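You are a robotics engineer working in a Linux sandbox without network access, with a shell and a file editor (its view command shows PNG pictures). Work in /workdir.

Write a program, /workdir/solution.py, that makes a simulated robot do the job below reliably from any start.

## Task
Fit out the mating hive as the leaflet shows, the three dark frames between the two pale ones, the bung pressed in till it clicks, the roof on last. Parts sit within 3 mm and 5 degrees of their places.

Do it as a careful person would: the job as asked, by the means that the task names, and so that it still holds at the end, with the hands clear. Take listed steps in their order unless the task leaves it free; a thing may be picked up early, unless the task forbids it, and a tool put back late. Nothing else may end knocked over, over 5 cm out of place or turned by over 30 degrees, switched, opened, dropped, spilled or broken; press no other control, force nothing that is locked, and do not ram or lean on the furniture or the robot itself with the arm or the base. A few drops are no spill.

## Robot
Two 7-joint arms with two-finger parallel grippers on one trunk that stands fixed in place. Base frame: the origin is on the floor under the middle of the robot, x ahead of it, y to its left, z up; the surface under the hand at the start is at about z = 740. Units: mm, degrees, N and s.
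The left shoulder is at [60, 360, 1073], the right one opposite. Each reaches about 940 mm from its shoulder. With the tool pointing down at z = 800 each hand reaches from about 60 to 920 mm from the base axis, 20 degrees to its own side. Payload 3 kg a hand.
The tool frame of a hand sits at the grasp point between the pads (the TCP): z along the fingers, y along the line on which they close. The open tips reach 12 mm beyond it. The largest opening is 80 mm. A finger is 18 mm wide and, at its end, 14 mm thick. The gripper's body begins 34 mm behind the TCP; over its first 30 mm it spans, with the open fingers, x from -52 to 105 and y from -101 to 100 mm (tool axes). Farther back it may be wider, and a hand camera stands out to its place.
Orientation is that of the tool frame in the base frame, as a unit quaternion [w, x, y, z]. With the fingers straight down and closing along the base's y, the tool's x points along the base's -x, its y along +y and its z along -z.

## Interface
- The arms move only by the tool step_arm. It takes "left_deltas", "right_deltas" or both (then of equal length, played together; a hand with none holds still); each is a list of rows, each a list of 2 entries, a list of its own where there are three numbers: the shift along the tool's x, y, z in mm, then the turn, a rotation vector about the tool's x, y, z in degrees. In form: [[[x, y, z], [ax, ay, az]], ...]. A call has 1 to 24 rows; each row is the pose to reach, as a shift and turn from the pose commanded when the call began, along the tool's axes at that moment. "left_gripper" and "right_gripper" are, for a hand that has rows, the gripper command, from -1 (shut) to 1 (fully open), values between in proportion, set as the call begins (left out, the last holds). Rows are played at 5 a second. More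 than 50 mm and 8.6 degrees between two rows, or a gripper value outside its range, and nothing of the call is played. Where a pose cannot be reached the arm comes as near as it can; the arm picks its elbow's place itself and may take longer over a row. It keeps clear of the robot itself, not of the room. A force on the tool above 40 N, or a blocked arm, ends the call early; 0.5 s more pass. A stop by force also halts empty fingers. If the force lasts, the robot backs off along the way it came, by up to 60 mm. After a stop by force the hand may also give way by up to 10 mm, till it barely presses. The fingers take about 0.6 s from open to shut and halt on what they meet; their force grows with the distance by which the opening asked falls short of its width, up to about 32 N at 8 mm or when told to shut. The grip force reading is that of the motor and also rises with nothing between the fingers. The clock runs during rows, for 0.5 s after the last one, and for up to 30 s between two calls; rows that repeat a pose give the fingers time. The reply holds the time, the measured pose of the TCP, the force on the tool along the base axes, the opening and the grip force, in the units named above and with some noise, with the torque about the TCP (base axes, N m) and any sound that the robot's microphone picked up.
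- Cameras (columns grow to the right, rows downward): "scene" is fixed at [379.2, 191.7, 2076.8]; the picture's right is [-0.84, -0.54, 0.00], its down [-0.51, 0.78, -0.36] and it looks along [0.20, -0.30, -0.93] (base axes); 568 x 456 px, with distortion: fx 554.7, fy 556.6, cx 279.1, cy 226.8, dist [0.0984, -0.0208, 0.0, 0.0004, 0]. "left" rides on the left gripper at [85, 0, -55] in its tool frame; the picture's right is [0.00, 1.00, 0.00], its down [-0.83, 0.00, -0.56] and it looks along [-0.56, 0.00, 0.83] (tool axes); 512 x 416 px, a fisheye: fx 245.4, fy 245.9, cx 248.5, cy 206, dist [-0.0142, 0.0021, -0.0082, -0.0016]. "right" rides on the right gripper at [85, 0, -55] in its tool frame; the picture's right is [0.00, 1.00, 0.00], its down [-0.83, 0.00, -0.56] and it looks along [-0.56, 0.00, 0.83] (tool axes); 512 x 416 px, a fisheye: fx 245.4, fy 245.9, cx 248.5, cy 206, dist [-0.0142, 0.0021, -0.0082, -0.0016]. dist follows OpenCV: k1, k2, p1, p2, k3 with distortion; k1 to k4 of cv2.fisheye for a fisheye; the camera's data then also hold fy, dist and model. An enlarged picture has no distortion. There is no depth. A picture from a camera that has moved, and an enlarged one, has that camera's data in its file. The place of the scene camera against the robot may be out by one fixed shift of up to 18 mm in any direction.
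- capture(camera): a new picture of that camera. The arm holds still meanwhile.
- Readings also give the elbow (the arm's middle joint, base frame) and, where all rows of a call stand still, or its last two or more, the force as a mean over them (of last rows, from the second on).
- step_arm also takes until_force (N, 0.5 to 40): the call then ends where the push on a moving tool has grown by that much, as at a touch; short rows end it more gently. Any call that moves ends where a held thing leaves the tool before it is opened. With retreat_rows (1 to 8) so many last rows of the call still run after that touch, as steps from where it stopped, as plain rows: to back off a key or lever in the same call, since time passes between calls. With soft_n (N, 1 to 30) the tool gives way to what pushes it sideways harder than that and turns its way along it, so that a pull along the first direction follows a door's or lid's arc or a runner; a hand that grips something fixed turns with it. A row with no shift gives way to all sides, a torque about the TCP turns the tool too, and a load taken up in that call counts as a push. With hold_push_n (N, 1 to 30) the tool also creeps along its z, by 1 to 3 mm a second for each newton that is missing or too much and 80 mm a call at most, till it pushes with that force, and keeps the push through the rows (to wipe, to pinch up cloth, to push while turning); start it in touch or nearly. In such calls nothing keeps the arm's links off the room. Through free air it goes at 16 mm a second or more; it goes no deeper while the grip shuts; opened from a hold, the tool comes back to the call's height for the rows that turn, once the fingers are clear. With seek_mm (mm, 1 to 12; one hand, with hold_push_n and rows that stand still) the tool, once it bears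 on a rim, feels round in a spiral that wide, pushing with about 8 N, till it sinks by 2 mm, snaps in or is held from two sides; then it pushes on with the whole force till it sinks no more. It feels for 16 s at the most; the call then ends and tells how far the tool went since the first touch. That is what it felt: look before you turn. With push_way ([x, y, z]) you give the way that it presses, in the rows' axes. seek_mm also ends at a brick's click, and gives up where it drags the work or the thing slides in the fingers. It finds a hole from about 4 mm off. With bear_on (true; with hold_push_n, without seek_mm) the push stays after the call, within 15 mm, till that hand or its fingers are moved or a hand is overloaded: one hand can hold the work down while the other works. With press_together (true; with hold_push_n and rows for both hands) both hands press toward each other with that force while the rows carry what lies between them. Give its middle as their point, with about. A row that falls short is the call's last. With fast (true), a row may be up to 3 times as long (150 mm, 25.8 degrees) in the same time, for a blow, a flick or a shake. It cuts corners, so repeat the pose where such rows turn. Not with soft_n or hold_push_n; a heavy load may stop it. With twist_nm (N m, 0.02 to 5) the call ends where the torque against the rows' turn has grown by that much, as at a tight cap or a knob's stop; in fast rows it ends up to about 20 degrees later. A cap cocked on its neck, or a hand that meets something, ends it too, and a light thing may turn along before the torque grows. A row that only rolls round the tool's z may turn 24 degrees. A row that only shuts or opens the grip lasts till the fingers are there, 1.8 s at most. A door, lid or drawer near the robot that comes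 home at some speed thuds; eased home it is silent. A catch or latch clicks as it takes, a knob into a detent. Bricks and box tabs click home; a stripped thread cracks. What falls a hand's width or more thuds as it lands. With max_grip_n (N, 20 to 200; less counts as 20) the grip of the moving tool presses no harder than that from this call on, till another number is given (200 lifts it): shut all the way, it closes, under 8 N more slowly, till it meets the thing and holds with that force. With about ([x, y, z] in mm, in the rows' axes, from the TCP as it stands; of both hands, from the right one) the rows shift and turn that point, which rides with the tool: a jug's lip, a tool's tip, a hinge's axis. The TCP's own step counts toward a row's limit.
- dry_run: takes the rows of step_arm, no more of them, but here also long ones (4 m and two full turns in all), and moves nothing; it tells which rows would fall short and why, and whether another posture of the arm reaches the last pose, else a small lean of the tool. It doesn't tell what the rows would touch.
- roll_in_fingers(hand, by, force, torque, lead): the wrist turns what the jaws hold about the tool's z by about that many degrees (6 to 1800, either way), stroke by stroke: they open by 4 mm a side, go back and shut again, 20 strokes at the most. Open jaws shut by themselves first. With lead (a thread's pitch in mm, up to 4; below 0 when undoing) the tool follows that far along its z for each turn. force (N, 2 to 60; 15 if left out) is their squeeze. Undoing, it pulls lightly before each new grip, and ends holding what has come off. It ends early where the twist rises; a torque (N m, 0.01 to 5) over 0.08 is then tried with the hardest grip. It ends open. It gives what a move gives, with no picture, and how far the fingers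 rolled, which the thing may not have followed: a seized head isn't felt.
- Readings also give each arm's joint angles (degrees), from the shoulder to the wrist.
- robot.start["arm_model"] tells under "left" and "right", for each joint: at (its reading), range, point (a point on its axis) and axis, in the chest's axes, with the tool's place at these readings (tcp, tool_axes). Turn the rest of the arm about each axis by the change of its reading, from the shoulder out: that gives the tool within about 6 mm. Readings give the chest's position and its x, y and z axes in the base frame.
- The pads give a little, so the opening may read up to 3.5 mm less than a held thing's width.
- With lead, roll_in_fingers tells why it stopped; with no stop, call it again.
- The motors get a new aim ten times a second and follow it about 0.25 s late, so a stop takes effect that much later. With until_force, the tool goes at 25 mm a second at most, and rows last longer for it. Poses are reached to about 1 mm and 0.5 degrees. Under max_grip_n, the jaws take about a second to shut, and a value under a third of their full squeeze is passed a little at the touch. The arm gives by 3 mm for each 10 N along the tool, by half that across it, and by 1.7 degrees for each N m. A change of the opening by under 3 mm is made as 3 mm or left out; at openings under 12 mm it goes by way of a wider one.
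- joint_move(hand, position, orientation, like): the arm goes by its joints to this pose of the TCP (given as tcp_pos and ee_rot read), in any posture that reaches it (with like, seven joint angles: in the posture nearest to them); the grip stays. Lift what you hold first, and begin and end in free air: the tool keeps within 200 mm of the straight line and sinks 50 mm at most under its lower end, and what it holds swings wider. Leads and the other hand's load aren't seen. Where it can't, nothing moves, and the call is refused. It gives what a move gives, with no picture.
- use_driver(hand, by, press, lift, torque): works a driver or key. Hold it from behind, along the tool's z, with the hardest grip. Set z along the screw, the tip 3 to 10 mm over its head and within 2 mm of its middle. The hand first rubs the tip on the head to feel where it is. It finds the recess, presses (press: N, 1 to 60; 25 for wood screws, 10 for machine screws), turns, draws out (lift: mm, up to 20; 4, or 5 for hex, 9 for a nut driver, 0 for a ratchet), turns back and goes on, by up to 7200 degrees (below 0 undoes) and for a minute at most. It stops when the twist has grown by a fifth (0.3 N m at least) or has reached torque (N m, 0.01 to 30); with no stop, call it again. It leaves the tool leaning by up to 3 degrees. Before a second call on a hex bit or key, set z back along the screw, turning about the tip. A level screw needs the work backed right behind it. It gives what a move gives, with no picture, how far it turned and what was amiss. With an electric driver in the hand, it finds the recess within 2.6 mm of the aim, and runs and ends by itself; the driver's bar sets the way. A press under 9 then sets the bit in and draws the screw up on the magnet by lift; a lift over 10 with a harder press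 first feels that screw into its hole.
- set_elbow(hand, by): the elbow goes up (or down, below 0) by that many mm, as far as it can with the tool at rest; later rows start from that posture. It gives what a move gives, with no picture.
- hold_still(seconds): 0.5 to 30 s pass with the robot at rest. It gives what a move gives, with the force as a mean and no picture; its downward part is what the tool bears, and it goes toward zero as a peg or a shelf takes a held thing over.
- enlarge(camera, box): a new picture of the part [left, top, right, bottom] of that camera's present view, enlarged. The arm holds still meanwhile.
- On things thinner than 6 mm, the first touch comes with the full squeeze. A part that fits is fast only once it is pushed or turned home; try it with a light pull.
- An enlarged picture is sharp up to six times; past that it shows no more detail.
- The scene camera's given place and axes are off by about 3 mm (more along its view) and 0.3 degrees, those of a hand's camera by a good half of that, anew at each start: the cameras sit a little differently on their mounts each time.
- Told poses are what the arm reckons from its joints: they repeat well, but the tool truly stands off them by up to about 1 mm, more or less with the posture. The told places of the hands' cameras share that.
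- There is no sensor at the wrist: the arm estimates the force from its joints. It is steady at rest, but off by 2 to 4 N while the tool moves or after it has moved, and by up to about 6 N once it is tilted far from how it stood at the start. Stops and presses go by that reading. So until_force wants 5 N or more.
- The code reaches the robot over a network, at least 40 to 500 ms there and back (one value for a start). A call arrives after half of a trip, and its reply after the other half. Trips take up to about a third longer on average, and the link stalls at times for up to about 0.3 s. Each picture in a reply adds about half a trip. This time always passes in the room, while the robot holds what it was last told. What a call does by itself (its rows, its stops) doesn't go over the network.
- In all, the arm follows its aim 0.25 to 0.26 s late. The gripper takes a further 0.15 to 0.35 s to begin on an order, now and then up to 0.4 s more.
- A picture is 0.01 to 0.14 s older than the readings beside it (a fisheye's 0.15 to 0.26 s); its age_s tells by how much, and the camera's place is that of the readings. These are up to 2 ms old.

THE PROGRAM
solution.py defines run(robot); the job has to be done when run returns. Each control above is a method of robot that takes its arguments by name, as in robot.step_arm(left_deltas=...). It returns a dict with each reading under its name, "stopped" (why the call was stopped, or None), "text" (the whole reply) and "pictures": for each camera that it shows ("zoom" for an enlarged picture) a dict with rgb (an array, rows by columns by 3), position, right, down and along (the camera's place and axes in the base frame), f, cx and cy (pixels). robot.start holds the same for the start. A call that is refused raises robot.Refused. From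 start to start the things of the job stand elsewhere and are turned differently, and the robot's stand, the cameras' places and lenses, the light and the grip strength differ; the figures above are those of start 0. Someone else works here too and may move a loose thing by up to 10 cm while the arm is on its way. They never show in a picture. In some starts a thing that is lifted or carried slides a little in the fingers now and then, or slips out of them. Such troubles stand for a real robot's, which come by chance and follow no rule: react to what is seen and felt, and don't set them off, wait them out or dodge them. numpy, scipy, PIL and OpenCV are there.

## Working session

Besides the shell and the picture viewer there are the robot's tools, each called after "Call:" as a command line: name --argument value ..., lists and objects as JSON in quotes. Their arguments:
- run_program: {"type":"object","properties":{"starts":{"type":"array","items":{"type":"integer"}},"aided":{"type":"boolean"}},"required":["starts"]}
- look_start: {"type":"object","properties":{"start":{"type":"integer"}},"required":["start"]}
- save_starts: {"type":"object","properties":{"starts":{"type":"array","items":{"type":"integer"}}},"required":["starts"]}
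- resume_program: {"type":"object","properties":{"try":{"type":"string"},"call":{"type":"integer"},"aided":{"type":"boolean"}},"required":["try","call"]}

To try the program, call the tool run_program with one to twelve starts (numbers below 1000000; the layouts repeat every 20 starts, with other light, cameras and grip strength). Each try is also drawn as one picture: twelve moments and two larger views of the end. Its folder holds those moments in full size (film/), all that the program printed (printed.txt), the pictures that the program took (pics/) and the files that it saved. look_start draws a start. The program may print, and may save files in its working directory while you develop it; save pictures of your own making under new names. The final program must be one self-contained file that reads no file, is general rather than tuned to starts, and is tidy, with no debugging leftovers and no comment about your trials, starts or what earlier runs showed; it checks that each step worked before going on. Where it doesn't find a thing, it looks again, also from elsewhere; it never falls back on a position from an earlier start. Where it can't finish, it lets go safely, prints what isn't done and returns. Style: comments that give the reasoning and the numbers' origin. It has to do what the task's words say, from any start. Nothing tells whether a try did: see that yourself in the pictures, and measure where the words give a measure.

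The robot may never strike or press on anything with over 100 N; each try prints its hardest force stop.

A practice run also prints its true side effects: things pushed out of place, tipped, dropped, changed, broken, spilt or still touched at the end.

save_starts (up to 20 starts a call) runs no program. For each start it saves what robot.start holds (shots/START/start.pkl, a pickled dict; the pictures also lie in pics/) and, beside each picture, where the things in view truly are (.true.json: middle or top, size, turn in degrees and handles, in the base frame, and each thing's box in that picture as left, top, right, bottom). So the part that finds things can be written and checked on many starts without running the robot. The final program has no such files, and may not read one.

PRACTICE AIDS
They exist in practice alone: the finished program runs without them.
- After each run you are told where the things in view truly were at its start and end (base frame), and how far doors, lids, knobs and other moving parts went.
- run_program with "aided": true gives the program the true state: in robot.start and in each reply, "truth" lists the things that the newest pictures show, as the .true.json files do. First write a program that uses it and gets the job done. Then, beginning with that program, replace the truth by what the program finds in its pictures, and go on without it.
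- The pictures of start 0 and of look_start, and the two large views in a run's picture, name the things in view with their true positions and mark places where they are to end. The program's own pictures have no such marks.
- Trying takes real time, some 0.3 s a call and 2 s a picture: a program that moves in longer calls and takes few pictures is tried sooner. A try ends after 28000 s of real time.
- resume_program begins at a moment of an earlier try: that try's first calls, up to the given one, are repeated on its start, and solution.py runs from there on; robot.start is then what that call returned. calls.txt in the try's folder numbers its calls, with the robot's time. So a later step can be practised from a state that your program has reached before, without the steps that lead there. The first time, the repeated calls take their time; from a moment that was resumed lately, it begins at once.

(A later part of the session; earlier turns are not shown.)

```bash
cd /workdir; cat src/e_scene.py src/f_plan.py
```

```text
# ---------------------------------------------------------------- what is where

BENCH = box((150, 1150), 900, (TABLE - 50, TABLE))
KIT = {HIVE: 1, BOARD: 1, ROOF: 1, FEEDER: 1, EXCLUDER: 1, BUNG: 1, DARK: 3, PALE: 2}


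class Rider:
    """Has a pose that goes along with its anchor (a hand or a part), if it has one."""

    def __init__(self, anchor, local):
        self.anchor, self.local = anchor, local

    @property
    def pose(self):
        return self.anchor.pose @ self.local if self.anchor else self.local


class Place(Rider):
    """Where a part is to go. mouth: as in Shape, 0 on the open bench. press: how far below the
    seat the tool is aimed, so that the part is sure to bear on it."""

    def __init__(self, anchor, local, mouth=0.0, press=1.5):
        super().__init__(anchor, local)
        self.mouth, self.press = mouth, press

    def moved(self, by):
        return Place(self.anchor, self.local @ by, self.mouth, self.press)

    def seat(self, part):
        """Of the ways round in which the part fits here, the one nearest to how it is."""
        return min((self.pose @ at(yaw=t) for t in part.shape.turns), key=lambda p: apart(p, part.pose)[1])


class Part(Rider):
    """A thing and where it is believed to be. home: where it last stood as it should."""

    def __init__(self, shape, pose):
        super().__init__(None, pose)
        self.shape, self.home, self.penalty = shape, None, collections.Counter()

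    def put(self, pose):
        self.local = inv(self.anchor.pose) @ pose if self.anchor else pose

    def attach(self, anchor):
        pose, self.anchor = self.pose, anchor
        self.put(pose)

    def upright(self):
        return tilt(self.pose) < 3

    def corners(self):
        return apply(self.pose, self.shape.corners)

    def middle(self):
        return (self.pose @ self.shape.middle)[:3, 3]

    def peak(self):
        return (self.pose @ at(z=self.shape.height))[:3, 3]

    def base(self):
        return self.anchor.base() if isinstance(self.anchor, Part) else self


class Scene:
    """The things on the bench, and how pictures correct what is believed of them."""

    def __init__(self):
        self.parts = []

    def every(self, *shapes):
        return [p for p in self.parts if p.shape in shapes]

    def missing(self):
        return [shape for shape, count in KIT.items() if len(self.every(shape)) < count]

    def riders(self, part):
        return [p for p in self.parts if p is not part and p.base() is part]

    def bulk(self, *but):
        return np.concatenate([[BENCH]] + [p.pose @ p.shape.boxes for p in self.parts if p not in but])

    def top(self, *but):
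        """A height that clears everything but the leaflet."""
        return max([TABLE + RIM] + [p.corners()[:, 2].max() for p in self.parts
                                    if p not in but and p.shape is not LEAFLET]) + 22

    def blockers(self, view, *but):
        return np.concatenate([view.hands] + [p.pose @ p.shape.screens for p in self.parts if p not in but])

    def sight(self, view, part):
        """The part's shape with what rides on it, and whatever else may hide it."""
        riders = self.riders(part)
        shape = part.shape.loaded([inv(part.pose) @ p.pose @ p.shape.screens for p in riders])
        return shape, self.blockers(view, part, *riders)

    def vacant(self, shape, pose, *but):
        """Whether a shape can be there without standing inside something else."""
        return gap(pose @ shape.boxes, self.bulk(*but, *self.every(LEAFLET, RACK))) > -5

    def settle(self, part):
        """A single picture tells height and tilt poorly, but a loose part has to rest on the bench
        or the holder: it gets the height that is near, and no tilt if it has hardly any."""
        lowest = min(part.corners(), key=lambda corner: corner[2])
        floors = [0]
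        for rack in self.every(RACK):
            if np.all(np.abs(apply(inv(rack.pose), lowest[None])[0, :2]) < RACK.corners[-1, :2]):
                floors = [RACK_FLOOR, RACK.height]
        floor = TABLE + min(floors, key=lambda z: abs(TABLE + z - lowest[2]))
        if not part.anchor and abs(floor - lowest[2]) < 7:
            upright = at(*part.peak()[:2], floor, heading(part.pose))
            part.put(upright if part.upright() else at(z=floor - lowest[2]) @ part.pose)

    # ------------------------------------------------------------ the first look

    def discover(self, views):
        """Adds what is still missing of the kit, from the best sightings."""
        for shape in self.missing():
            floor = TABLE + RACK_FLOOR * (shape in RACKED)
            sightings = [s for view in views for s in view.find(shape, floor, self.blockers(view), KIT[shape] + 3)]
            for _, pose in sorted(sightings, key=lambda s: -s[0]):
                if shape in self.missing() and self.vacant(shape, pose):
                    self.parts.append(Part(shape, pose))
        if not self.missing():
            racked = [p.pose for p in self.every(*RACKED)]
            self.parts.append(Part(RACK, at(*np.mean(racked, axis=0)[:2, 3], TABLE, heading(racked[-1]))))

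    def discover_leaflet(self, views):
        """The leaflet stands at the back and faces the robot."""
        pose = at(900, -100, TABLE, -90)
        for spans, counts in (((500, 200, 40), (51, 21, 9)), ((20, 20, 8), (11, 11, 9))):
            poses = pose @ np.array([at(x, y, 0, yaw) for x, y, yaw in lattice(spans, counts)])
            score = sum(view.tint_score(LEAFLET, poses) for view in views)
            pose = poses[score.argmax()]
        if score.max() > 0.15:
            self.parts.append(Part(LEAFLET, pose))
            for view in views:
                self.fit(view, self.parts[-1], [[(15, 15, 0, 0, 0, 3)]], (10, 10, 1, 0.3, 0.3, 3))

    # ------------------------------------------------------------ a part that is about where it was

    def fit(self, view, part, chains, sigmas, least=0.45):
        """Corrects a part's pose from a picture; False if it isn't about where it was. A chain is
        a run of searches; the chains compete, unless one leaves no doubt."""
        shape, blockers = self.sight(view, part)
        pivot = part.anchor.pose if isinstance(part.anchor, Hand) else at(*part.peak())
        best = (-np.inf, 0.0, None)
        for chain in chains:
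            pose = part.pose
            for spans in chain:
                pose = view.search(shape, pose, pivot, spans, blockers)
            pose, support, evidence = refine([(view, blockers)], shape, pose, part.pose, pivot, sigmas)
            best = max(best, (support * max(evidence, 1), support, pose), key=lambda b: b[0])
            if best[1] > 0.8:
                break
        if best[1] >= least:
            part.put(best[2])
        return best[1] >= least

    def fit_loose(self, view, part):
        self.settle(part)
        turn = 0 if part.shape is BUNG else 2
        return self.fit(view, part, [[(5, 5, 0, 0, 0, turn)], []], (4, 4, 1, 0.25, 0.25, 3))

    def trim(self, view, part):
        self.fit(view, part, [[], [(2, 2, 0, 0, 0, 0)]], (1.5, 1.5, 1, 0.25, 0.25, 0.5), least=0.6)

    def fit_held(self, view, part, across=0):
        """A held part can shift and turn between the pads, but hardly out of their plane; to the
        other hand's camera, with its own errors, it may seem a few millimetres `across` it."""
        near, far, sideways = (3 + across, across, 3, 0, 2, 0), (12, across, 12, 0, 12, 0), (0, 1.2, 0, 1.5, 0, 1.5)
        chains = [[near, sideways], [], [sideways, near], [far, sideways]]
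        sigmas = (4, 0.5 + across, 4, 1, 4, 0.7)
        return self.fit(view, part, chains, sigmas) or self.fit(view, part, [[(0, 0, 0, 0, 50, 0), far, sideways]], sigmas)

    def fit_seated(self, view, part, place):
        """Whether the part is in its place. Riding on a ledge or a rim lifts it by 6 mm or more."""
        seat = place.seat(part)
        part.put(seat)
        seen = self.fit(view, part, [[(2, 2, 8, 0, 0, 0)], []], (2, 2, 5, 1.5, 1, 2))
        top = at(z=part.shape.height)
        off = np.abs(six_of(inv(seat @ top) @ part.pose @ top))
        part.put(seat)
        return seen and np.hypot(*off[:2]) < 2.5 and off[2] < min(0.4 * place.mouth, 4) and off[3:].max() < 3

    def refind(self, view, part):
        """Looks for a standing part as far round its old place as someone may have moved it."""
        shape, blockers = self.sight(view, part)
        sightings = [(merit, pose) for merit, pose in view.find(shape, part.pose[2, 3], blockers, 6)
                     if apart(pose, part.pose)[0] < 160 and self.vacant(part.shape, pose, part, *self.riders(part))]
        if sightings:
            part.put(max(sightings, key=lambda s: s[0])[1])
        return bool(sightings)

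    # ------------------------------------------------------------ a part that may lie anyhow

    def silhouettes(self, views, part):
        alike = [one for p in self.parts if p is not part and p.shape.tint and stain(np.array(p.shape.tint), part.shape) > 0.3
                 for one in p.pose @ p.shape.boxes]
        return [Silhouette(view, part.shape, self.blockers(view, part), alike) for view in views]

    def glimpse(self, views, part, near):
        """About where the part's middle is, or None. The leaflet's drawings have its hue too."""
        taboo = grown([p.pose @ p.shape.boxes for p in self.every(LEAFLET)], 25)
        return blob(self.silhouettes(views, part), part.shape, near, taboo)

    def choose(self, views, part, guesses):
        """Fits each guess to all the views and keeps that with the most edge to show for it; where
        a part looks the same turned over, the more upright one wins."""
        sights = [(view, self.sight(view, part)[1]) for view in views]
        shape, best = self.sight(views[0], part)[0], (0, None)
        for pose in guesses:
            for _ in range(2):
                pose, support, evidence = refine(sights, shape, pose, pose, pose @ shape.middle, (5, 5, 5, 5, 5, 5))
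            if support > 0.4:
                best = max(best, (evidence * (1 - tilt(pose) / 1500), pose), key=lambda b: b[0])
        if best[0]:
            part.put(best[1])
        return best[0] > 0

    def recognise(self, views, part, middle):
        """Finds the part round that middle, at any tilt; False if it isn't there."""
        shape, blockers = self.sight(views[-1], part)
        guesses = [pose @ around(shape.middle, (0, 0, 0, angle, 0, 0))
                   for pose in tumble(self.silhouettes(views, part), shape, middle) for angle in (0, 90, 180, 270)]
        guesses += [views[-1].search(shape, pose, at(*pose[:3, 3]), (12, 12, 8, 0, 0, 0), blockers)
                    for pose in (part.pose, (part.home or part).pose)]
        guesses += [pose for _, pose in views[-1].find(shape, TABLE, blockers, 2)]
        part.attach(None)
        if not self.choose(views, part, guesses):
            return False
        if shape is BUNG:  # it is round, and lies on its stem, its side or its top
            yaw = np.degrees(np.arctan2(part.pose[0, 2], -part.pose[1, 2]))
            part.put(at(*part.middle(), yaw) @ roll(90 * round(tilt(part.pose) / 90)) @ inv(shape.middle))
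        self.settle(part)
        for hive in self.every(HIVE):
            if part is not hive and np.all(np.abs(apply(inv(hive.pose), part.middle()[None])[0, :2]) < (136, 74)):
                part.attach(hive)
        for other in self.every(*RACKED):  # what it fell on may have tipped in its slot
            if other is not part and not other.anchor and np.linalg.norm(other.middle() - part.middle()) < 110:
                self.choose(views, other, [other.pose @ pitch(angle) for angle in both(4, 8, 12)])
                self.settle(other)
        return True


# ---------------------------------------------------------------- choosing a grip

STEEP = 180 - 56  # the tool's least tilt; further over, the wrist comes down to the bench


class Grip:
    """One way to take a hold. Leaning about the line of closing adds reach and leaves the part as
    it is. Rolling about the rib adds a little more; the part swings square as it is lifted."""

    def __init__(self, hand, hold, turn, lean, slide, depth, swing):
        self.hand, self.hold = hand, hold
        self.side, self.posture = (hand, turn), (hand, hold, turn, lean, swing)
        cos, sin = np.cos(np.radians(lean)), abs(np.sin(np.radians(lean)))
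        rise = 12 * cos + 9 * sin - depth  # depth is that of the tip's lower corner
        self.tool = hold.pose @ at(x=slide, z=rise, yaw=turn) @ pitch(180 - lean)  # in the part's frame, once it is held
        self.approach = around(hold.pose @ at(z=-hold.swing), (0, 0, 0, swing, 0, 0)) @ self.tool
        self.opening = min(80, hold.opening + 2 * hold.swing * abs(np.sin(np.radians(swing))))
        self.stroke = (depth + 3) / cos + 0.4 * abs(swing)  # from where the fingertips are just clear of the rib
        self.cost = (hold.cost + 0.3 * abs(lean) + 0.01 * lean ** 2 + 0.5 * min(abs(slide), 30)
                     + 0.3 * (hold.depth - depth) ** 2 + (20 + 2 * abs(swing) if swing else 0))


class Planner:
    """Weighs grips and stopovers by reach and by room for the hand."""

    def __init__(self, scene, hands):
        self.scene, self.hands = scene, hands

    @functools.cache
    def grips(self, *holds):
        return sorted((Grip(hand, hold, *choice) for hold in holds for hand in self.hands for choice in hold.choices),
                      key=lambda grip: grip.cost)

    def cost_at(self, hand, opening, tool, part, pose):
        """What speaks against having the tool so on the part where it has that pose."""
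        tool = pose @ tool
        if tilt(tool) < STEEP:
            return np.inf
        slack = min(hand.slack(tool), hand.slack(tool @ at(z=-100)) + 20)
        lifted = hand.slack(at(z=TABLE + RIM + 22 - min(pose[2, 3], TABLE + RIM)) @ tool)
        # What stands free on the bench may be drawn in a little on its way up.
        if slack < 0 or lifted < (-20 if pose[2, 3] < TABLE + 5 else 0):
            return np.inf
        boxes = hand_boxes(opening)
        wrist = at(*apply(inv(tool), hand.wrist(tool)[None])[0]) @ box(48, 48, 48)
        boxes = tool @ np.concatenate([grown(boxes[:6], 2.5), boxes[6:], at(z=-50) @ boxes[:6], [wrist]])
        jaws = tool @ box(9, opening / 2 + 1, (-6, 12))  # nothing else may be caught between them
        room = min(gap(np.concatenate([boxes, [jaws]]), self.scene.bulk(part), 1.5), gap(boxes, pose @ part.shape.boxes, 1.5))
        if room < 0.3:
            return np.inf
        return (0.4 * max(0.0, 40 - min(slack, lifted)) + max(0.0, -lifted) + 2 * (1.5 - room)
                + 0.02 * abs(hand.twist(tool) - 45 * hand.sign))

    def take_cost(self, grip, part, pose):
        return (grip.cost + part.penalty[grip.side] + part.penalty[grip.posture]
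                + self.cost_at(grip.hand, grip.opening, grip.approach, part, pose))

    def put_cost(self, grip, part, place):
        """Of the ways round in which the part fits the place, the best, as (cost, place)."""
        turned = [place.moved(at(yaw=t)) for t in part.shape.turns]
        return min(((self.cost_at(grip.hand, grip.hold.release, grip.tool, part, p.pose)
                     + 0.02 * apart(part.pose, p.pose)[1], p) for p in turned), key=lambda c: c[0])

    def holds(self, part, pose):
        return [*part.shape.holds, *(part.shape.spares if tilt(pose) > 3 or part.penalty else ())]

    def plan(self, part, place, holds=None, start=None):
        """The best (cost, grip) that serves both where the part is and at the place."""
        start, best = part.pose if start is None else start, (np.inf, None)
        for grip in self.grips(*(holds or self.holds(part, start))):
            if grip.cost >= best[0]:
                break
            cost = self.take_cost(grip, part, start)
            if cost < best[0]:
                best = min(best, (cost + self.put_cost(grip, part, place)[0], grip), key=lambda c: c[0])
        return best

    def spots(self, part, rest):
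        """Free places where the part can be put down at that roll, each with the pose in which it
        will come to lie there. A roll of None stands for its slot in the holder."""
        def lying(angle):
            pose = roll(angle) @ inv(part.shape.middle)
            return at(z=TABLE - apply(pose, part.shape.corners)[:, 2].min()) @ pose

        if rest is None:
            others = self.scene.bulk(part, *self.scene.every(RACK))[1:]
            if part.home and all(gap(at(z=z) @ part.home.pose @ part.shape.boxes, others) > 1 for z in (0, 80)):
                yield part.home, part.home.pose
            return
        others = self.scene.bulk(part)[1:]
        for x, y, yaw in itertools.product((500, 440, 380), both(100, 200, 300), (0, 90, 45, 135, 180, 270)):
            if gap(at(x, y, 0, yaw) @ lying(rest) @ part.shape.boxes, others, 70) >= 70:
                yield Place(None, at(x, y, 0, yaw) @ lying(rest)), at(x, y, 0, yaw) @ lying(90 * round(rest / 90))

    def stopover(self, part, place, start=None, grips=None):
        """A (grip, spot) to put the part down, as upright as can be, where other grips take it on
        toward the place. Looking ahead from a `start`, only more upright spots count."""
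        pose = part.pose if start is None else start
        if not grips:
            costs = [(self.take_cost(grip, part, pose), grip) for grip in self.grips(*part.shape.holds, *part.shape.spares)]
            grips = [grip for cost, grip in sorted(costs, key=lambda c: c[0]) if cost < np.inf]
        rests = [rest for rest in part.shape.rests if rest < tilt(pose) + (20 if start is None else -20)]
        for rest in [None] * (part.shape in RACKED) + rests:
            suited = [g for g in grips if max(tilt(roll(rest or 0) @ at(yaw=t) @ g.tool) for t in part.shape.turns) > STEEP]
            for spot, after in self.spots(part, rest) if suited else ():
                grip = next((g for g in suited[:12] if self.put_cost(g, part, spot)[0] < 15), None)
                if grip and (not place or self.leads_on(part, place, after, 200 if spot.mouth else 30)):
                    return grip, spot
        return None, None

    def leads_on(self, part, place, start, dearest):
        if tilt(start) < 3:
            return self.plan(part, place, start=start)[0] < dearest
        return bool(self.stopover(part, None, start)[0])

    def drag(self, part):
        """For a part that no grip can take: a (grip, shifts) by which shut fingertips press on it
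        and draw it along. A leaning plate is drawn up about its foot till it is nearly upright,
        where it slides back into its slot; anything else goes to where there is most room."""
        pose, shape = part.pose, part.shape
        if shape in RACKED and tilt(pose) < 50:
            half = np.copysign(shape.corners[:, 0].max(), pose[2, 0])
            foot, edge = apply(pose, np.array([(-half, 0, 0), (half, 0, shape.height)]))
            yaw = heading(pose) + 180 * (half < 0)
            angles = np.linspace(0, np.degrees(np.arcsin(abs(pose[2, 0]))) - 4, 19)
            paths = [apply(around(at(*foot, yaw), np.outer(angles, (0, 0, 0, 0, 1, 0))), edge[None])[:, 0] - edge]
            # The tips overlap the edge by only 5 mm, which keeps them off what the plate leans on.
            touches = [at(*edge, yaw) @ at(x=9, yaw=90)]
        else:
            others, above = self.scene.bulk(part)[1:], part.middle() + 200 * UP
            point = above - UP * first_hit(above[None], -UP[None], pose @ shape.boxes)
            touches = [at(*point, yaw) for yaw in range(0, 180, 20)]
            paths = [np.outer(np.linspace(0, 75, 19), at(yaw=yaw)[:3, 0]) for yaw in range(0, 360, 20)]
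            paths.sort(key=lambda path: path[-1, 0] - sum(gap(at(*s) @ pose @ shape.boxes, others, 60) for s in path[2::4]))
        grips = self.grips(*(Hold(inv(pose) @ touch, 0, 0, 0, -8) for touch in touches))
        for shifts in paths[:4]:
            costs = [sum(self.take_cost(grip, part, at(*s) @ pose) for s in shifts[::6]) for grip in grips]
            if min(costs) < np.inf:
                return grips[np.argmin(costs)], shifts
        raise Trouble(f"can't get at the {shape.name}")
```

```bash
cd /workdir; cat src/g_job.py; cat dev/debug.py dev/x3.py
```

```text
# ---------------------------------------------------------------- the job

DOWN = pitch(180)
# Places (left, right) from which the hand cameras see the bench between them.
VANTAGES = [((525, 110), (525, -400)), ((400, -30), (400, -540)), ((600, 330), (600, -190))]
PATCHES = [(x, y, TABLE) for x in (480, 780) for y in (0, 330, -330, -620)]  # of the bench, to search in turn
PARKS = {'left': (300, 450), 'right': (300, -620)}  # a wall stands to the left of y = 665
PRESS = 30.0  # N: the most that a push fit takes
# Offsets (x, y, yaw) for successive tries at a narrow place, the first ones less than its play.
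NUDGES = [(0, 0, 0), (0, 0, 0), (0.7, 0, 0), (-0.7, 0, 0), (0, 1, 0), (0, -1, 0), (0, 0, 0.5), (0, 0, -0.5),
          (1.8, 0, 0), (-1.8, 0, 0)]
TRIES = 14  # carries and mishaps for one part; turning a fallen one over takes up to four carries


class Job:
    def __init__(self, robot):
        self.hands = left, right = Hand(robot, 'left'), Hand(robot, 'right')
        left.other, right.other = right, left
        self.scene = Scene()
        self.planner = Planner(self.scene, self.hands)
        self.to_do = ['queen excluder', 'feeder'] + ['pale frame'] * 2 + ['dark frame'] * 3 + ['crown board', 'bung', 'roof']

    # ------------------------------------------------------------ getting about

    def travel(self, hand, goal, opening=None):
        """Up, across and down; across bends toward the shoulder as far as the leaflet needs."""
        if np.all(np.less(apart(hand.aim, goal), 1)) and opening is None:
            return
        boxes = hand_boxes(max(hand.width, opening or 0))
        if hand.held:
            boxes = np.concatenate([boxes, hand.held.local @ hand.held.shape.boxes])
        obstacles = self.scene.bulk(hand.held)
        level = self.scene.top(hand.held) + max(p[2, 3] - apply(p @ boxes, CORNERS)[..., 2].min()
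                                                for p in [hand.aim] + hand.between(hand.aim, goal, 35))

        def room(stops):
            return round(min(gap(p @ boxes, obstacles, 15) for a, b in zip(stops, stops[1:]) for p in hand.between(a, b, 35)))

        raised = [at(z=max(0.0, level - p[2, 3])) @ p for p in (hand.aim, goal)]
        up, over = map(hand.reachable, raised)
        way = max([[up, over]] + [[up, hand.nearer(up, by), hand.nearer(over, by), over] for by in (70, 160)], key=room)
        if level > hand.aim[2, 3] + 1:
            hand.move(raised[0], step=25)
        hand.move(*way[1:], goal, opening=opening)

    def park(self, hand):
        """Back and to its own side, where the other arm never comes."""
        self.travel(hand, at(*PARKS[hand.side], TABLE + 460) @ DOWN)

    def watch(self, hand, place):
        """Takes a hand to where its camera sees the place from the side, at about 45 degrees,
        and where it is still clear of the other hand at work there."""
        x, y = place.pose[:2, 3]
        away = np.degrees(np.arctan2(PARKS[hand.side][1] - y, PARKS[hand.side][0] - x))
        goal = hand.reachable(at(x, y, TABLE + 400, away) @ at(x=340, yaw=180) @ pitch(180 - 15))
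        if apart(hand.aim, goal)[0] > 20:
            self.travel(hand, goal, opening=80)

    def peer(self, point, yaw):
        """Takes the nearer hand to where its camera looks down at the point from that side."""
        hand = min(self.hands, key=lambda h: np.linalg.norm(h.shoulder - point))
        self.park(hand.other)
        self.travel(hand, at(*point[:2], TABLE + 380, hand.bearing(at(*point)) + yaw) @ at(x=-125) @ DOWN, opening=80)
        return hand

    # ------------------------------------------------------------ finding things

    def survey(self):
        """Looks over the bench, from other places too, until the whole kit is known."""
        for vantage in VANTAGES:
            order = sorted(zip(self.hands, vantage), key=lambda hv: hv[0].sign * (hv[0].pose[1, 3] - hv[1][1]))
            for hand, (x, y) in order:  # the hand that goes outward goes first
                self.travel(hand, at(x, y, TABLE + 500) @ DOWN, opening=80)
            far, near = zip(*(hand.calibrate() for hand in self.hands))
            if not self.scene.every(LEAFLET):
                self.scene.discover_leaflet(far)
            self.scene.discover(near)
            if not self.scene.missing():
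                return
        raise Trouble('not found: ' + ', '.join(shape.name for shape in self.scene.missing()))

    def locate(self, hand, part, view=None):
        """Measures a loose part afresh; True if that makes the hand start over, because the part
        has been moved since it was last seen."""
        if self.scene.fit_loose(view or hand.look(part.corners()), part):
            return False
        was = part.pose
        for rise in (0, 100, 100) if part.upright() and not part.anchor else ():
            if rise:
                self.travel(hand, hand.nearer(at(z=rise) @ hand.aim, 50))
            if self.scene.refind(hand.look(), part):
                return rise > 0 or apart(was, part.pose)[0] > 5
        raise Trouble(f'lost sight of the {part.shape.name}', part)

    def seek(self, part):
        """Finds a part that may have fallen: two wide pictures tell about where, three close ones how."""
        expected = np.r_[part.middle()[:2], TABLE + part.shape.middle[2, 3]]
        for near in [expected, *np.array(PATCHES)]:
            middle = self.scene.glimpse([self.peer(near, yaw).look() for yaw in (-50, 50)], part, near)
            if middle is None and near is expected:
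                middle = expected
            if middle is not None:
                room = middle + (40 + np.hypot(part.shape.radius, part.shape.height / 2)) * 0.7 * CORNERS
                if self.scene.recognise([self.peer(middle, yaw).look(room) for yaw in (50, -50, 0)], part, middle):
                    return
        raise Trouble(f"can't find the {part.shape.name}")

    def sits(self, hand, part, place):
        """Measures the part against the hive, in one picture."""
        hive = place.anchor.base()
        view = hand.look(np.concatenate([part.corners(), hive.corners()]))
        part.attach(place.anchor)
        if part.shape is not ROOF:  # which leaves too little of the hive to see
            self.locate(hand, hive, view)
        return self.scene.fit_seated(view, part, place)

    # ------------------------------------------------------------ taking and setting down

    def take(self, part, grip):
        """Looks from afar and from close by, then pinches. False if the part had been moved."""
        hand, hold = grip.hand, grip.hold
        self.park(hand.other)
        self.travel(hand, part.pose @ grip.approach @ at(z=-100), opening=grip.opening)
        if self.locate(hand, part):
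            return False
        hand.move(part.pose @ grip.approach @ at(z=-grip.stroke - 19), step=20)
        if self.locate(hand, part):
            return False
        goal = part.pose @ grip.approach
        hand.ease(inv(grip.approach) @ hold.pose, part.pose @ hold.pose, -np.outer(grip.stroke + np.array([5, 0]), goal[:3, 2]))
        if hand.push(grip.stroke * goal[:3, 2], 2.5) and apart(hand.pose, goal)[0] > 4:
            raise Trouble(f'the fingers met something at the {part.shape.name}')
        hand.open(0)
        if not hold.width - 4 < hand.width < hold.width + 2 + 0.5 * (grip.opening - hold.opening):
            hand.open(grip.opening)
            raise Trouble(f'missed the {part.shape.name}')
        if part.upright() and not part.anchor:
            part.home = Place(None, part.pose, (RACK.height - RACK_FLOOR) * (part.pose[2, 3] > TABLE + 5))
        hand.held, hand.grip, part.anchor, part.local = part, grip, hand, inv(grip.tool)
        lift = UP - goal[2, 1] * goal[:3, 1]  # in the pads' plane, which is the way out of a slot
        hand.move(at(*(22 * lift / np.linalg.norm(lift))) @ hand.aim, step=5)
        return True

    def align(self, hand, place, close=False):
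        """One picture gives the held part and its place, so the camera's own errors cancel.
        True if the place has been moved. A close picture may show little, so it only trims."""
        part, anchor, eye = hand.held, place.anchor, hand
        if part.shape is ROOF and anchor:  # it fills the picture of the hand that holds it
            eye = hand.other
            self.watch(eye, place)
        view = eye.look(np.concatenate([part.corners(), (anchor.base() if anchor else part).corners()]))
        if not self.scene.fit_held(view, part, 0 if eye is hand else 4) and anchor and not close:
            raise Trouble(f"can't see how the {part.shape.name} is held")
        if anchor and close:
            self.scene.trim(view, anchor.base())
        elif anchor and self.locate(eye, anchor.base(), view):
            return True
        if anchor and anchor.anchor:
            self.scene.trim(view, anchor)
        return False

    def enter(self, hand, place):
        """Feels the held part down through the mouth to its seat; False if it comes to bear too high."""
        part, clicks = hand.held, hand.clicks

        def height():
            return part.pose[2, 3] - place.pose[2, 3]

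        hand.ease(part.local, place.pose, np.outer(place.mouth + np.array([4, 2.5, 1.5]), UP))
        if part.shape is BUNG:
            for by in (place.mouth + 14, 4):  # the arm gives by 3 mm for each 10 N
                if hand.clicks == clicks:
                    hand.push(-by * UP, 1, PRESS)
            hand.move(hand.pose)
            return hand.clicks > clicks or height() < 1
        if place.mouth > 15 and not hand.push(-10 * UP, 1):
            hand.push((4 - height()) * UP, 4)
        if height() < 18:
            hand.push(-(height() + place.press) * UP, 1)
        return height() < (2.3 if place.anchor else 6)

    def set_down(self, hand, place, low=False):
        """low: the part stays in the hive on its way."""
        part = hand.held

        def tool(height):
            return at(z=height) @ place.pose @ inv(part.local)

        if part.shape is ROOF and place.anchor:
            self.watch(hand.other, place)
            self.locate(hand.other, place.anchor)
        for x, y, yaw in NUDGES:
            place = self.planner.put_cost(hand.grip, part, place)[1]
            clear = self.scene.top(part) - apply(place.pose, part.shape.corners)[:, 2].min()
            if not low:
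                self.travel(hand, tool(clear))
                if self.align(hand, place):
                    continue
            if not place.mouth:
                hand.move(tool(clear))
                if not hand.push((12 - clear) * UP, 4):
                    hand.push(-24 * UP, 1)
                return self.release(hand)
            hand.move(tool(place.mouth + 5), step=4, until_force=GUARD)
            self.align(hand, place, close=True)
            if self.enter(hand, place.moved(at(x, y, 0, yaw))):
                return self.release(hand, place.anchor)
            hand.move(at(z=place.mouth + 5 + place.pose[2, 3] - part.pose[2, 3]) @ hand.aim, step=6)
        raise Trouble(f"the {part.shape.name} won't go in")

    def release(self, hand, anchor=None):
        hand.let_go().attach(anchor)
        hand.open(hand.grip.hold.release)
        hand.withdraw()

    def drag(self, part):
        grip, shifts = self.planner.drag(part)
        hand = grip.hand
        self.park(hand.other)
        self.travel(hand, at(z=10) @ part.pose @ grip.tool, opening=0)
        if hand.push(-30 * UP, 1):
            start = at(z=-2.5) @ hand.aim  # the arm's give makes about 7 N of that
            hand.play([at(*shift) @ start for shift in shifts], until_force=25)
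        hand.move(at(z=25) @ hand.aim, step=5)
        self.seek(part)

    # ------------------------------------------------------------ one part after the other

    def carry(self, part, place, hop=False):
        """Takes the part to the place, or as far toward it as one grip can. Returns the hand if it got there."""
        while True:
            grip, goal = self.planner.plan(part, place, [FINGERTIP_HOLD] * hop)[1], place
            if not grip:
                grip, goal = self.planner.stopover(part, place)
            if not grip:
                return self.drag(part)
            ends = [part.pose @ grip.approach, self.planner.put_cost(grip, part, goal)[1].pose @ grip.tool]
            if min(map(tilt, ends)) > 180 - 25 or grip.hand.can_go(*(at(z=z) @ end for end in ends for z in (100, 0))):
                break
            part.penalty[grip.posture] = np.inf
        try:
            if not self.take(part, grip):
                return None
            self.set_down(grip.hand, goal, hop and goal is place)
        except Trouble:
            part.penalty[grip.side] += 5  # another hand or side also brings another view
            raise
        if tilt(goal.pose) > 3:
            self.seek(part)
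        return grip.hand if goal is place else None

    def advance(self, part, place, via):
        """One step with the part; True once it is seen to sit in its place."""
        if apart(place.seat(part), part.pose)[0] < 15:
            if any(self.sits(self.peer(place.pose[:3, 3], yaw), part, place) for yaw in (0, 50, -50)):
                return True
            self.seek(part)
        if via and not (part.anchor and part.upright()):
            self.carry(part, via)
            return False
        over = Place(place.anchor, place.local @ at(z=FINGERTIP_GAP), place.mouth, 0)
        hand = self.carry(part, over if via else place, hop=bool(via))
        if hand and part.shape is ROOF:
            self.park(hand)
            hand = hand.other
        return bool(hand) and self.sits(hand, part, place)

    def clear_hands(self):
        """After a trouble: what is held is put down where it is safe, and low hands draw back."""
        for hand in self.hands:
            if hand.held:
                spot = self.planner.stopover(hand.held, None, grips=[hand.grip])[1]
                if not spot:
                    raise Trouble(f'no room to put the {hand.held.shape.name} down')
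                self.set_down(hand, spot)
            elif hand.pose[2, 3] < self.scene.top() + 12:
                hand.withdraw()

    def install(self, part, place, via=None):
        """via: a notch from which the part is to hop to its place."""
        lost = []
        for _ in range(TRIES):
            try:
                while lost:
                    self.clear_hands()
                    self.seek(lost[-1])
                    lost.pop()
                if self.advance(part, place, via):
                    self.to_do.remove(part.shape.name)
                    return
            except Trouble as trouble:
                print('Trying again:', trouble.args[0])
                lost = list(dict.fromkeys([part, *trouble.args[1:], *lost]))
        raise Trouble(f'gave up on the {part.shape.name}')

    def work(self):
        """The leaflet's steps in their order."""
        self.survey()
        (hive,), (excluder,), (feeder,), (board,), (bung,), (roof,), pales, darks = (
            self.scene.every(shape) for shape in (HIVE, EXCLUDER, FEEDER, BOARD, BUNG, ROOF, PALE, DARK))
        self.install(excluder, Place(hive, at(SLOT, 0, FLOOR), EXCLUDER.mouth))
        self.install(feeder, Place(hive, at(90.9, 0, FLOOR), FEEDER.mouth))
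        notches = [Place(hive, at(x, 0, 32), PALE.mouth) for x in NOTCHES]
        for part, end in zip(pales, (0, 4)):
            via = min((1, 2, 3), key=lambda k: min(self.planner.plan(part, notches[k])[0], 999) + abs(k - end))
            self.install(part, notches[end], notches[via])
        costs = {(part, k): min(self.planner.plan(part, notches[k])[0], 999) for part in darks for k in (1, 2, 3)}
        order = min(itertools.permutations(darks), key=lambda o: sum(costs[part, k] for k, part in enumerate(o, 1)))
        for part, notch in zip(order, notches[1:]):
            self.install(part, notch)
        self.install(board, Place(hive, at(z=LEDGE), BOARD.mouth))
        self.install(bung, Place(board, at(z=1), BUNG.mouth))
        self.install(roof, Place(hive, at(z=ROOF_SEAT), ROOF.mouth, 3))

    def finish(self):
        """Leaves both hands empty and clear; what can't be put anywhere better is lowered where it is."""
        with contextlib.suppress(Trouble):
            self.clear_hands()
        for hand in self.hands:
            with contextlib.suppress(Trouble):
                if hand.held:
                    hand.push(-300 * UP, 2)
                    self.release(hand)
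                self.park(hand)


def run(robot):
    job = Job(robot)
    try:
        job.work()
    except Trouble as trouble:
        print(f'Stopped: {trouble.args[0]}. Not fitted: {", ".join(job.to_do)}.')
    job.finish()


# ======================= practice-only logging =======================
import time as _time, traceback as _tb, pickle as _pk
np.set_printoptions(precision=2, suppress=True, linewidth=220)
_L = open('log.txt', 'w'); _S = {'n': 0, 'calls': 0, 'views': [], 'truth': None, 'job': None}
def _log(*a):
    print('[%3d]' % _S['calls'], *a, file=_L, flush=True)
_print = print
def print(*a, **k):
    if 'file' in k: return _print(*a, **k)
    _print('[%d]' % _S['calls'], *a); _log('PRINT', *a)
def _flush(keep=4):
    while len(_S['views']) > keep:
        v = _S['views'].pop(0); im = v.raw.copy()
        for uv, o in v.marks:
            for u, e in zip(uv, o):
                cv2.circle(im, (int(round(u[0])), int(round(u[1]))), 0, (0, 255, 0) if abs(e) < .6 else (255, 255, 0) if abs(e) < 1.2 else (255, 0, 255), -1)
        cv2.imwrite('v%03d.jpg' % v.n, im[..., ::-1], [cv2.IMWRITE_JPEG_QUALITY, 92])
_vi = View.__init__; _VIEWS = {}
def _vinit(self, picture, camera, cast, hands):
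    _flush(); _vi(self, picture, camera, cast, hands); self.raw = np.ascontiguousarray(picture['rgb']); self.marks = []; self.n = _S['calls']; _S['views'].append(self)
    _VIEWS[self.n] = dict(camera=camera, cast=cast, hands=hands, f=picture['f'], cx=picture['cx'], cy=picture['cy'], truth=_S['truth'])
View.__init__ = _vinit
_rf = refine; _R = []
def refine(sights, shape, pose, expected, pivot, sigmas):
    r = _rf(sights, shape, pose, expected, pivot, sigmas); _R.append((sights, shape, expected, pivot, r)); del _R[:-80]
    return r
def _mark(view, shape, pose, bl):
    pts, n, *_ = view.outline(shape, pose, bl, 900)
    if len(pts):
        uv = view.project(apply(pose, pts)); view.marks.append((uv, view.edges_near(shape, uv, n, 2)))
def _rel(part):
    return 'rel ' + str(six_of(part.local)) if isinstance(part.anchor, Part) else ('at ' + str(six_of(part.pose)) if part.anchor is None else 'hand')
def _state(scene):
    return [(p.shape.name, p.pose, scene.parts.index(p.anchor) if isinstance(p.anchor, Part) else p.anchor and p.anchor.side, p.home and p.home.pose) for p in scene.parts]
_FITS = []
_fit = Scene.fit
def _jfit(self, view, part, chains, sigmas, *a, **k):
    _R.clear(); st = _state(self); ok = _fit(self, view, part, chains, sigmas, *a, **k)
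    sights, shape, expected, pivot, r = max(_R, key=lambda e: e[4][1] * max(e[4][2], 1))
    _mark(view, shape, r[0], sights[0][1])
    _FITS.append(dict(kind='fit', n=view.n, part=self.parts.index(part), state=st, pivot=pivot, chains=chains, sigmas=sigmas, result=r))
    _log('  fit', shape.name[:6], 'OK ' if ok else 'BAD', 'c%d sup %.2f ev %d' % (len(_R), *r[1:3]), 'd', six_of(inv(pivot) @ r[0] @ inv(expected) @ pivot), _rel(part))
    return ok
Scene.fit = _jfit
_ch = Scene.choose
def _choose(self, views, part, guesses):
    _R.clear(); ok = _ch(self, views, part, guesses)
    rs = sorted((e[4] for e in _R[1::2]), key=lambda r: -r[2])
    for v, bl in _R[0][0]: _mark(v, _R[0][1], part.pose, bl)
    _log('  choose', part.shape.name[:6], ok, 'tilt %.0f' % tilt(part.pose), 'middle', part.middle(), [(round(tilt(r[0])), round(r[1], 2), round(r[2])) for r in rs[:4]])
    return ok
Scene.choose = _choose
_rc = Scene.recognise
def _recognise(self, views, part, middle):
    e = dict(kind='seek', ns=[v.n for v in views], part=self.parts.index(part), state=_state(self), middle=middle); _FITS.append(e)
    ok = _rc(self, views, part, middle); e['after'] = _state(self)
    _print('[%d] seek' % _S['calls'], part.shape.name, ok, 'tilt %.0f' % tilt(part.pose), part.middle().round())
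    return ok
Scene.recognise = _recognise
_re = Scene.refind
def _refind(self, view, part):
    was = part.pose; ok = _re(self, view, part); print('refind', part.shape.name, ok, (part.pose - was)[:2, 3].round()); return ok
Scene.refind = _refind
_cal = Hand.calibrate
def _calib(self):
    v = _cal(self); _log('calib', self.side, self.mount[:3, 3], 'sup %.2f' % _R[-1][4][1], self.cast); return v
Hand.calibrate = _calib
_play = Hand.play
def _hplay(self, poses, opening=None, **o):
    try:
        return _play(self, poses, opening, **o)
    finally:
        e = six_of(inv(self.pose) @ poses[-1])
        _log('    ', self.side[0], 'n%d' % len(poses), 'p', np.round(self.pose[:3, 3], 1), 'err', e, 'F', np.round(_S['last'][self.side + '_ft_force']), 'w', self.width, _S.get('note', ''))
Hand.play = _hplay
def _desc(x):
    if isinstance(x, Part): return x.shape.name
    if isinstance(x, Hand): return x.side
    if isinstance(x, Grip): return '%s hold w%.0f turn %d lean %d roll %d cost %.0f %s' % (x.hand.side, x.hold.width, *x.posture[2:], x.cost, x.tool[:3, 3].round(1))
    if isinstance(x, Place): return '%s/%.0f' % (x.local[:3, 3].round(1), tilt(x.pose))
    return ''
def _wrap(name):
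    f = getattr(Job, name)
    def g(self, *a, **k):
        _S['job'] = self
        _log(name.upper(), *map(_desc, a))
        try:
            r = f(self, *a, **k)
        except Trouble as t:
            _log('TROUBLE in', name, t.args[0]); raise
        if name in ('sits', 'enter'):
            _log(name.upper(), '->', r)
            if not r: _print('[%d]' % _S['calls'], name, 'no')
        if name == 'survey':
            for p in self.scene.parts: _log('   ', p.shape.name, p.pose[:3, 3], round(heading(p.pose), 1))
        return r
    setattr(Job, name, g)
for _n in ('survey', 'take', 'set_down', 'sits', 'enter', 'clear_hands', 'install', 'seek', 'shove', 'finish'):
    if hasattr(Job, _n): _wrap(_n)
class _Robot:
    def __init__(self, r): self._r = r; self.start = r.start; self.Refused = r.Refused
    def __getattr__(self, name):
        f = getattr(self._r, name)
        def g(**k):
            r = f(**k); _S['calls'] += 1
            t = r.get('text', ''); note = ''
            if name == 'dry_run':
                _log('DRY', t[:200].replace('\n', ' ')); return r
            if r.get('stopped'): note += ' STOP: ' + str(r['stopped'])[11:17] + ('' if 'as much as was asked' in r['stopped'] else str(r['stopped'])[30:230])
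            for key in ('out of reach', 'short'):
                if key in t: note += ' <%s>' % key
            for l in t.split('\n'):
                if l.startswith('heard'): note += ' <%s>' % l
            _S['note'] = note
            if name == 'step_arm': _S['last'] = r
            if name == 'enlarge': _S['truth'] = r.get('truth')
            if 'heard' in note: _log('HEARD', note)
            return r
        return g
_run = run
def run(robot):
    t0 = _time.process_time()
    try:
        _run(_Robot(robot))
    except Exception:
        _log(_tb.format_exc()); _print('EXC', _S['calls'], _tb.format_exc().strip().split('\n')[-1][:150])
    finally:
        _flush(0); _pk.dump((_VIEWS, _FITS), open('fits.pkl', 'wb')); _log('cpu', _time.process_time() - t0)

# practice: let parts fall on purpose, to exercise the recovery
_take0 = Job.take; _done = set()
def _take(self, part, grip):
    r = _take0(self, part, grip)
    if r and part not in _done and part.shape.name in _DROP and (part.shape not in (PALE, DARK) or _S['rng'].random() < _PF):
        _done.add(part); hand = grip.hand; rng = _S['rng']
        hand.move(hand.reachable(at(z=self.scene.top(part) - part.pose[2, 3]) @ hand.aim))
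        d = np.r_[rng.normal(0, 3, 2), 0, rng.normal(0, 3, 3)] * rng.choice(_AMP)
        hand.move(hand.aim @ motion(d)); hand.let_go(); hand.open(grip.opening + 10)
        raise Trouble('TEST DROP ' + part.shape.name)
    _done.add(part) if r else None
    return r
Job.take = _take
_inst0 = Job.install
def _inst(self, part, place, via=None):
    if part.shape.name not in _DROP and part.shape.name not in _KEEP: return
    try:
        _inst0(self, part, place, via)
    except Trouble as t:
        print('FAILED', t.args[0]); self.finish()
Job.install = _inst
_drag0 = Job.drag
def _drag(self, part):
    print('DRAG', part.shape.name); return _drag0(self, part)
Job.drag = _drag
_run1 = run
def run(robot):
    _S['rng'] = np.random.default_rng(int(robot.start['pictures']['scene']['rgb'][100:103, 100:103].sum()))
    _run1(robot)
```

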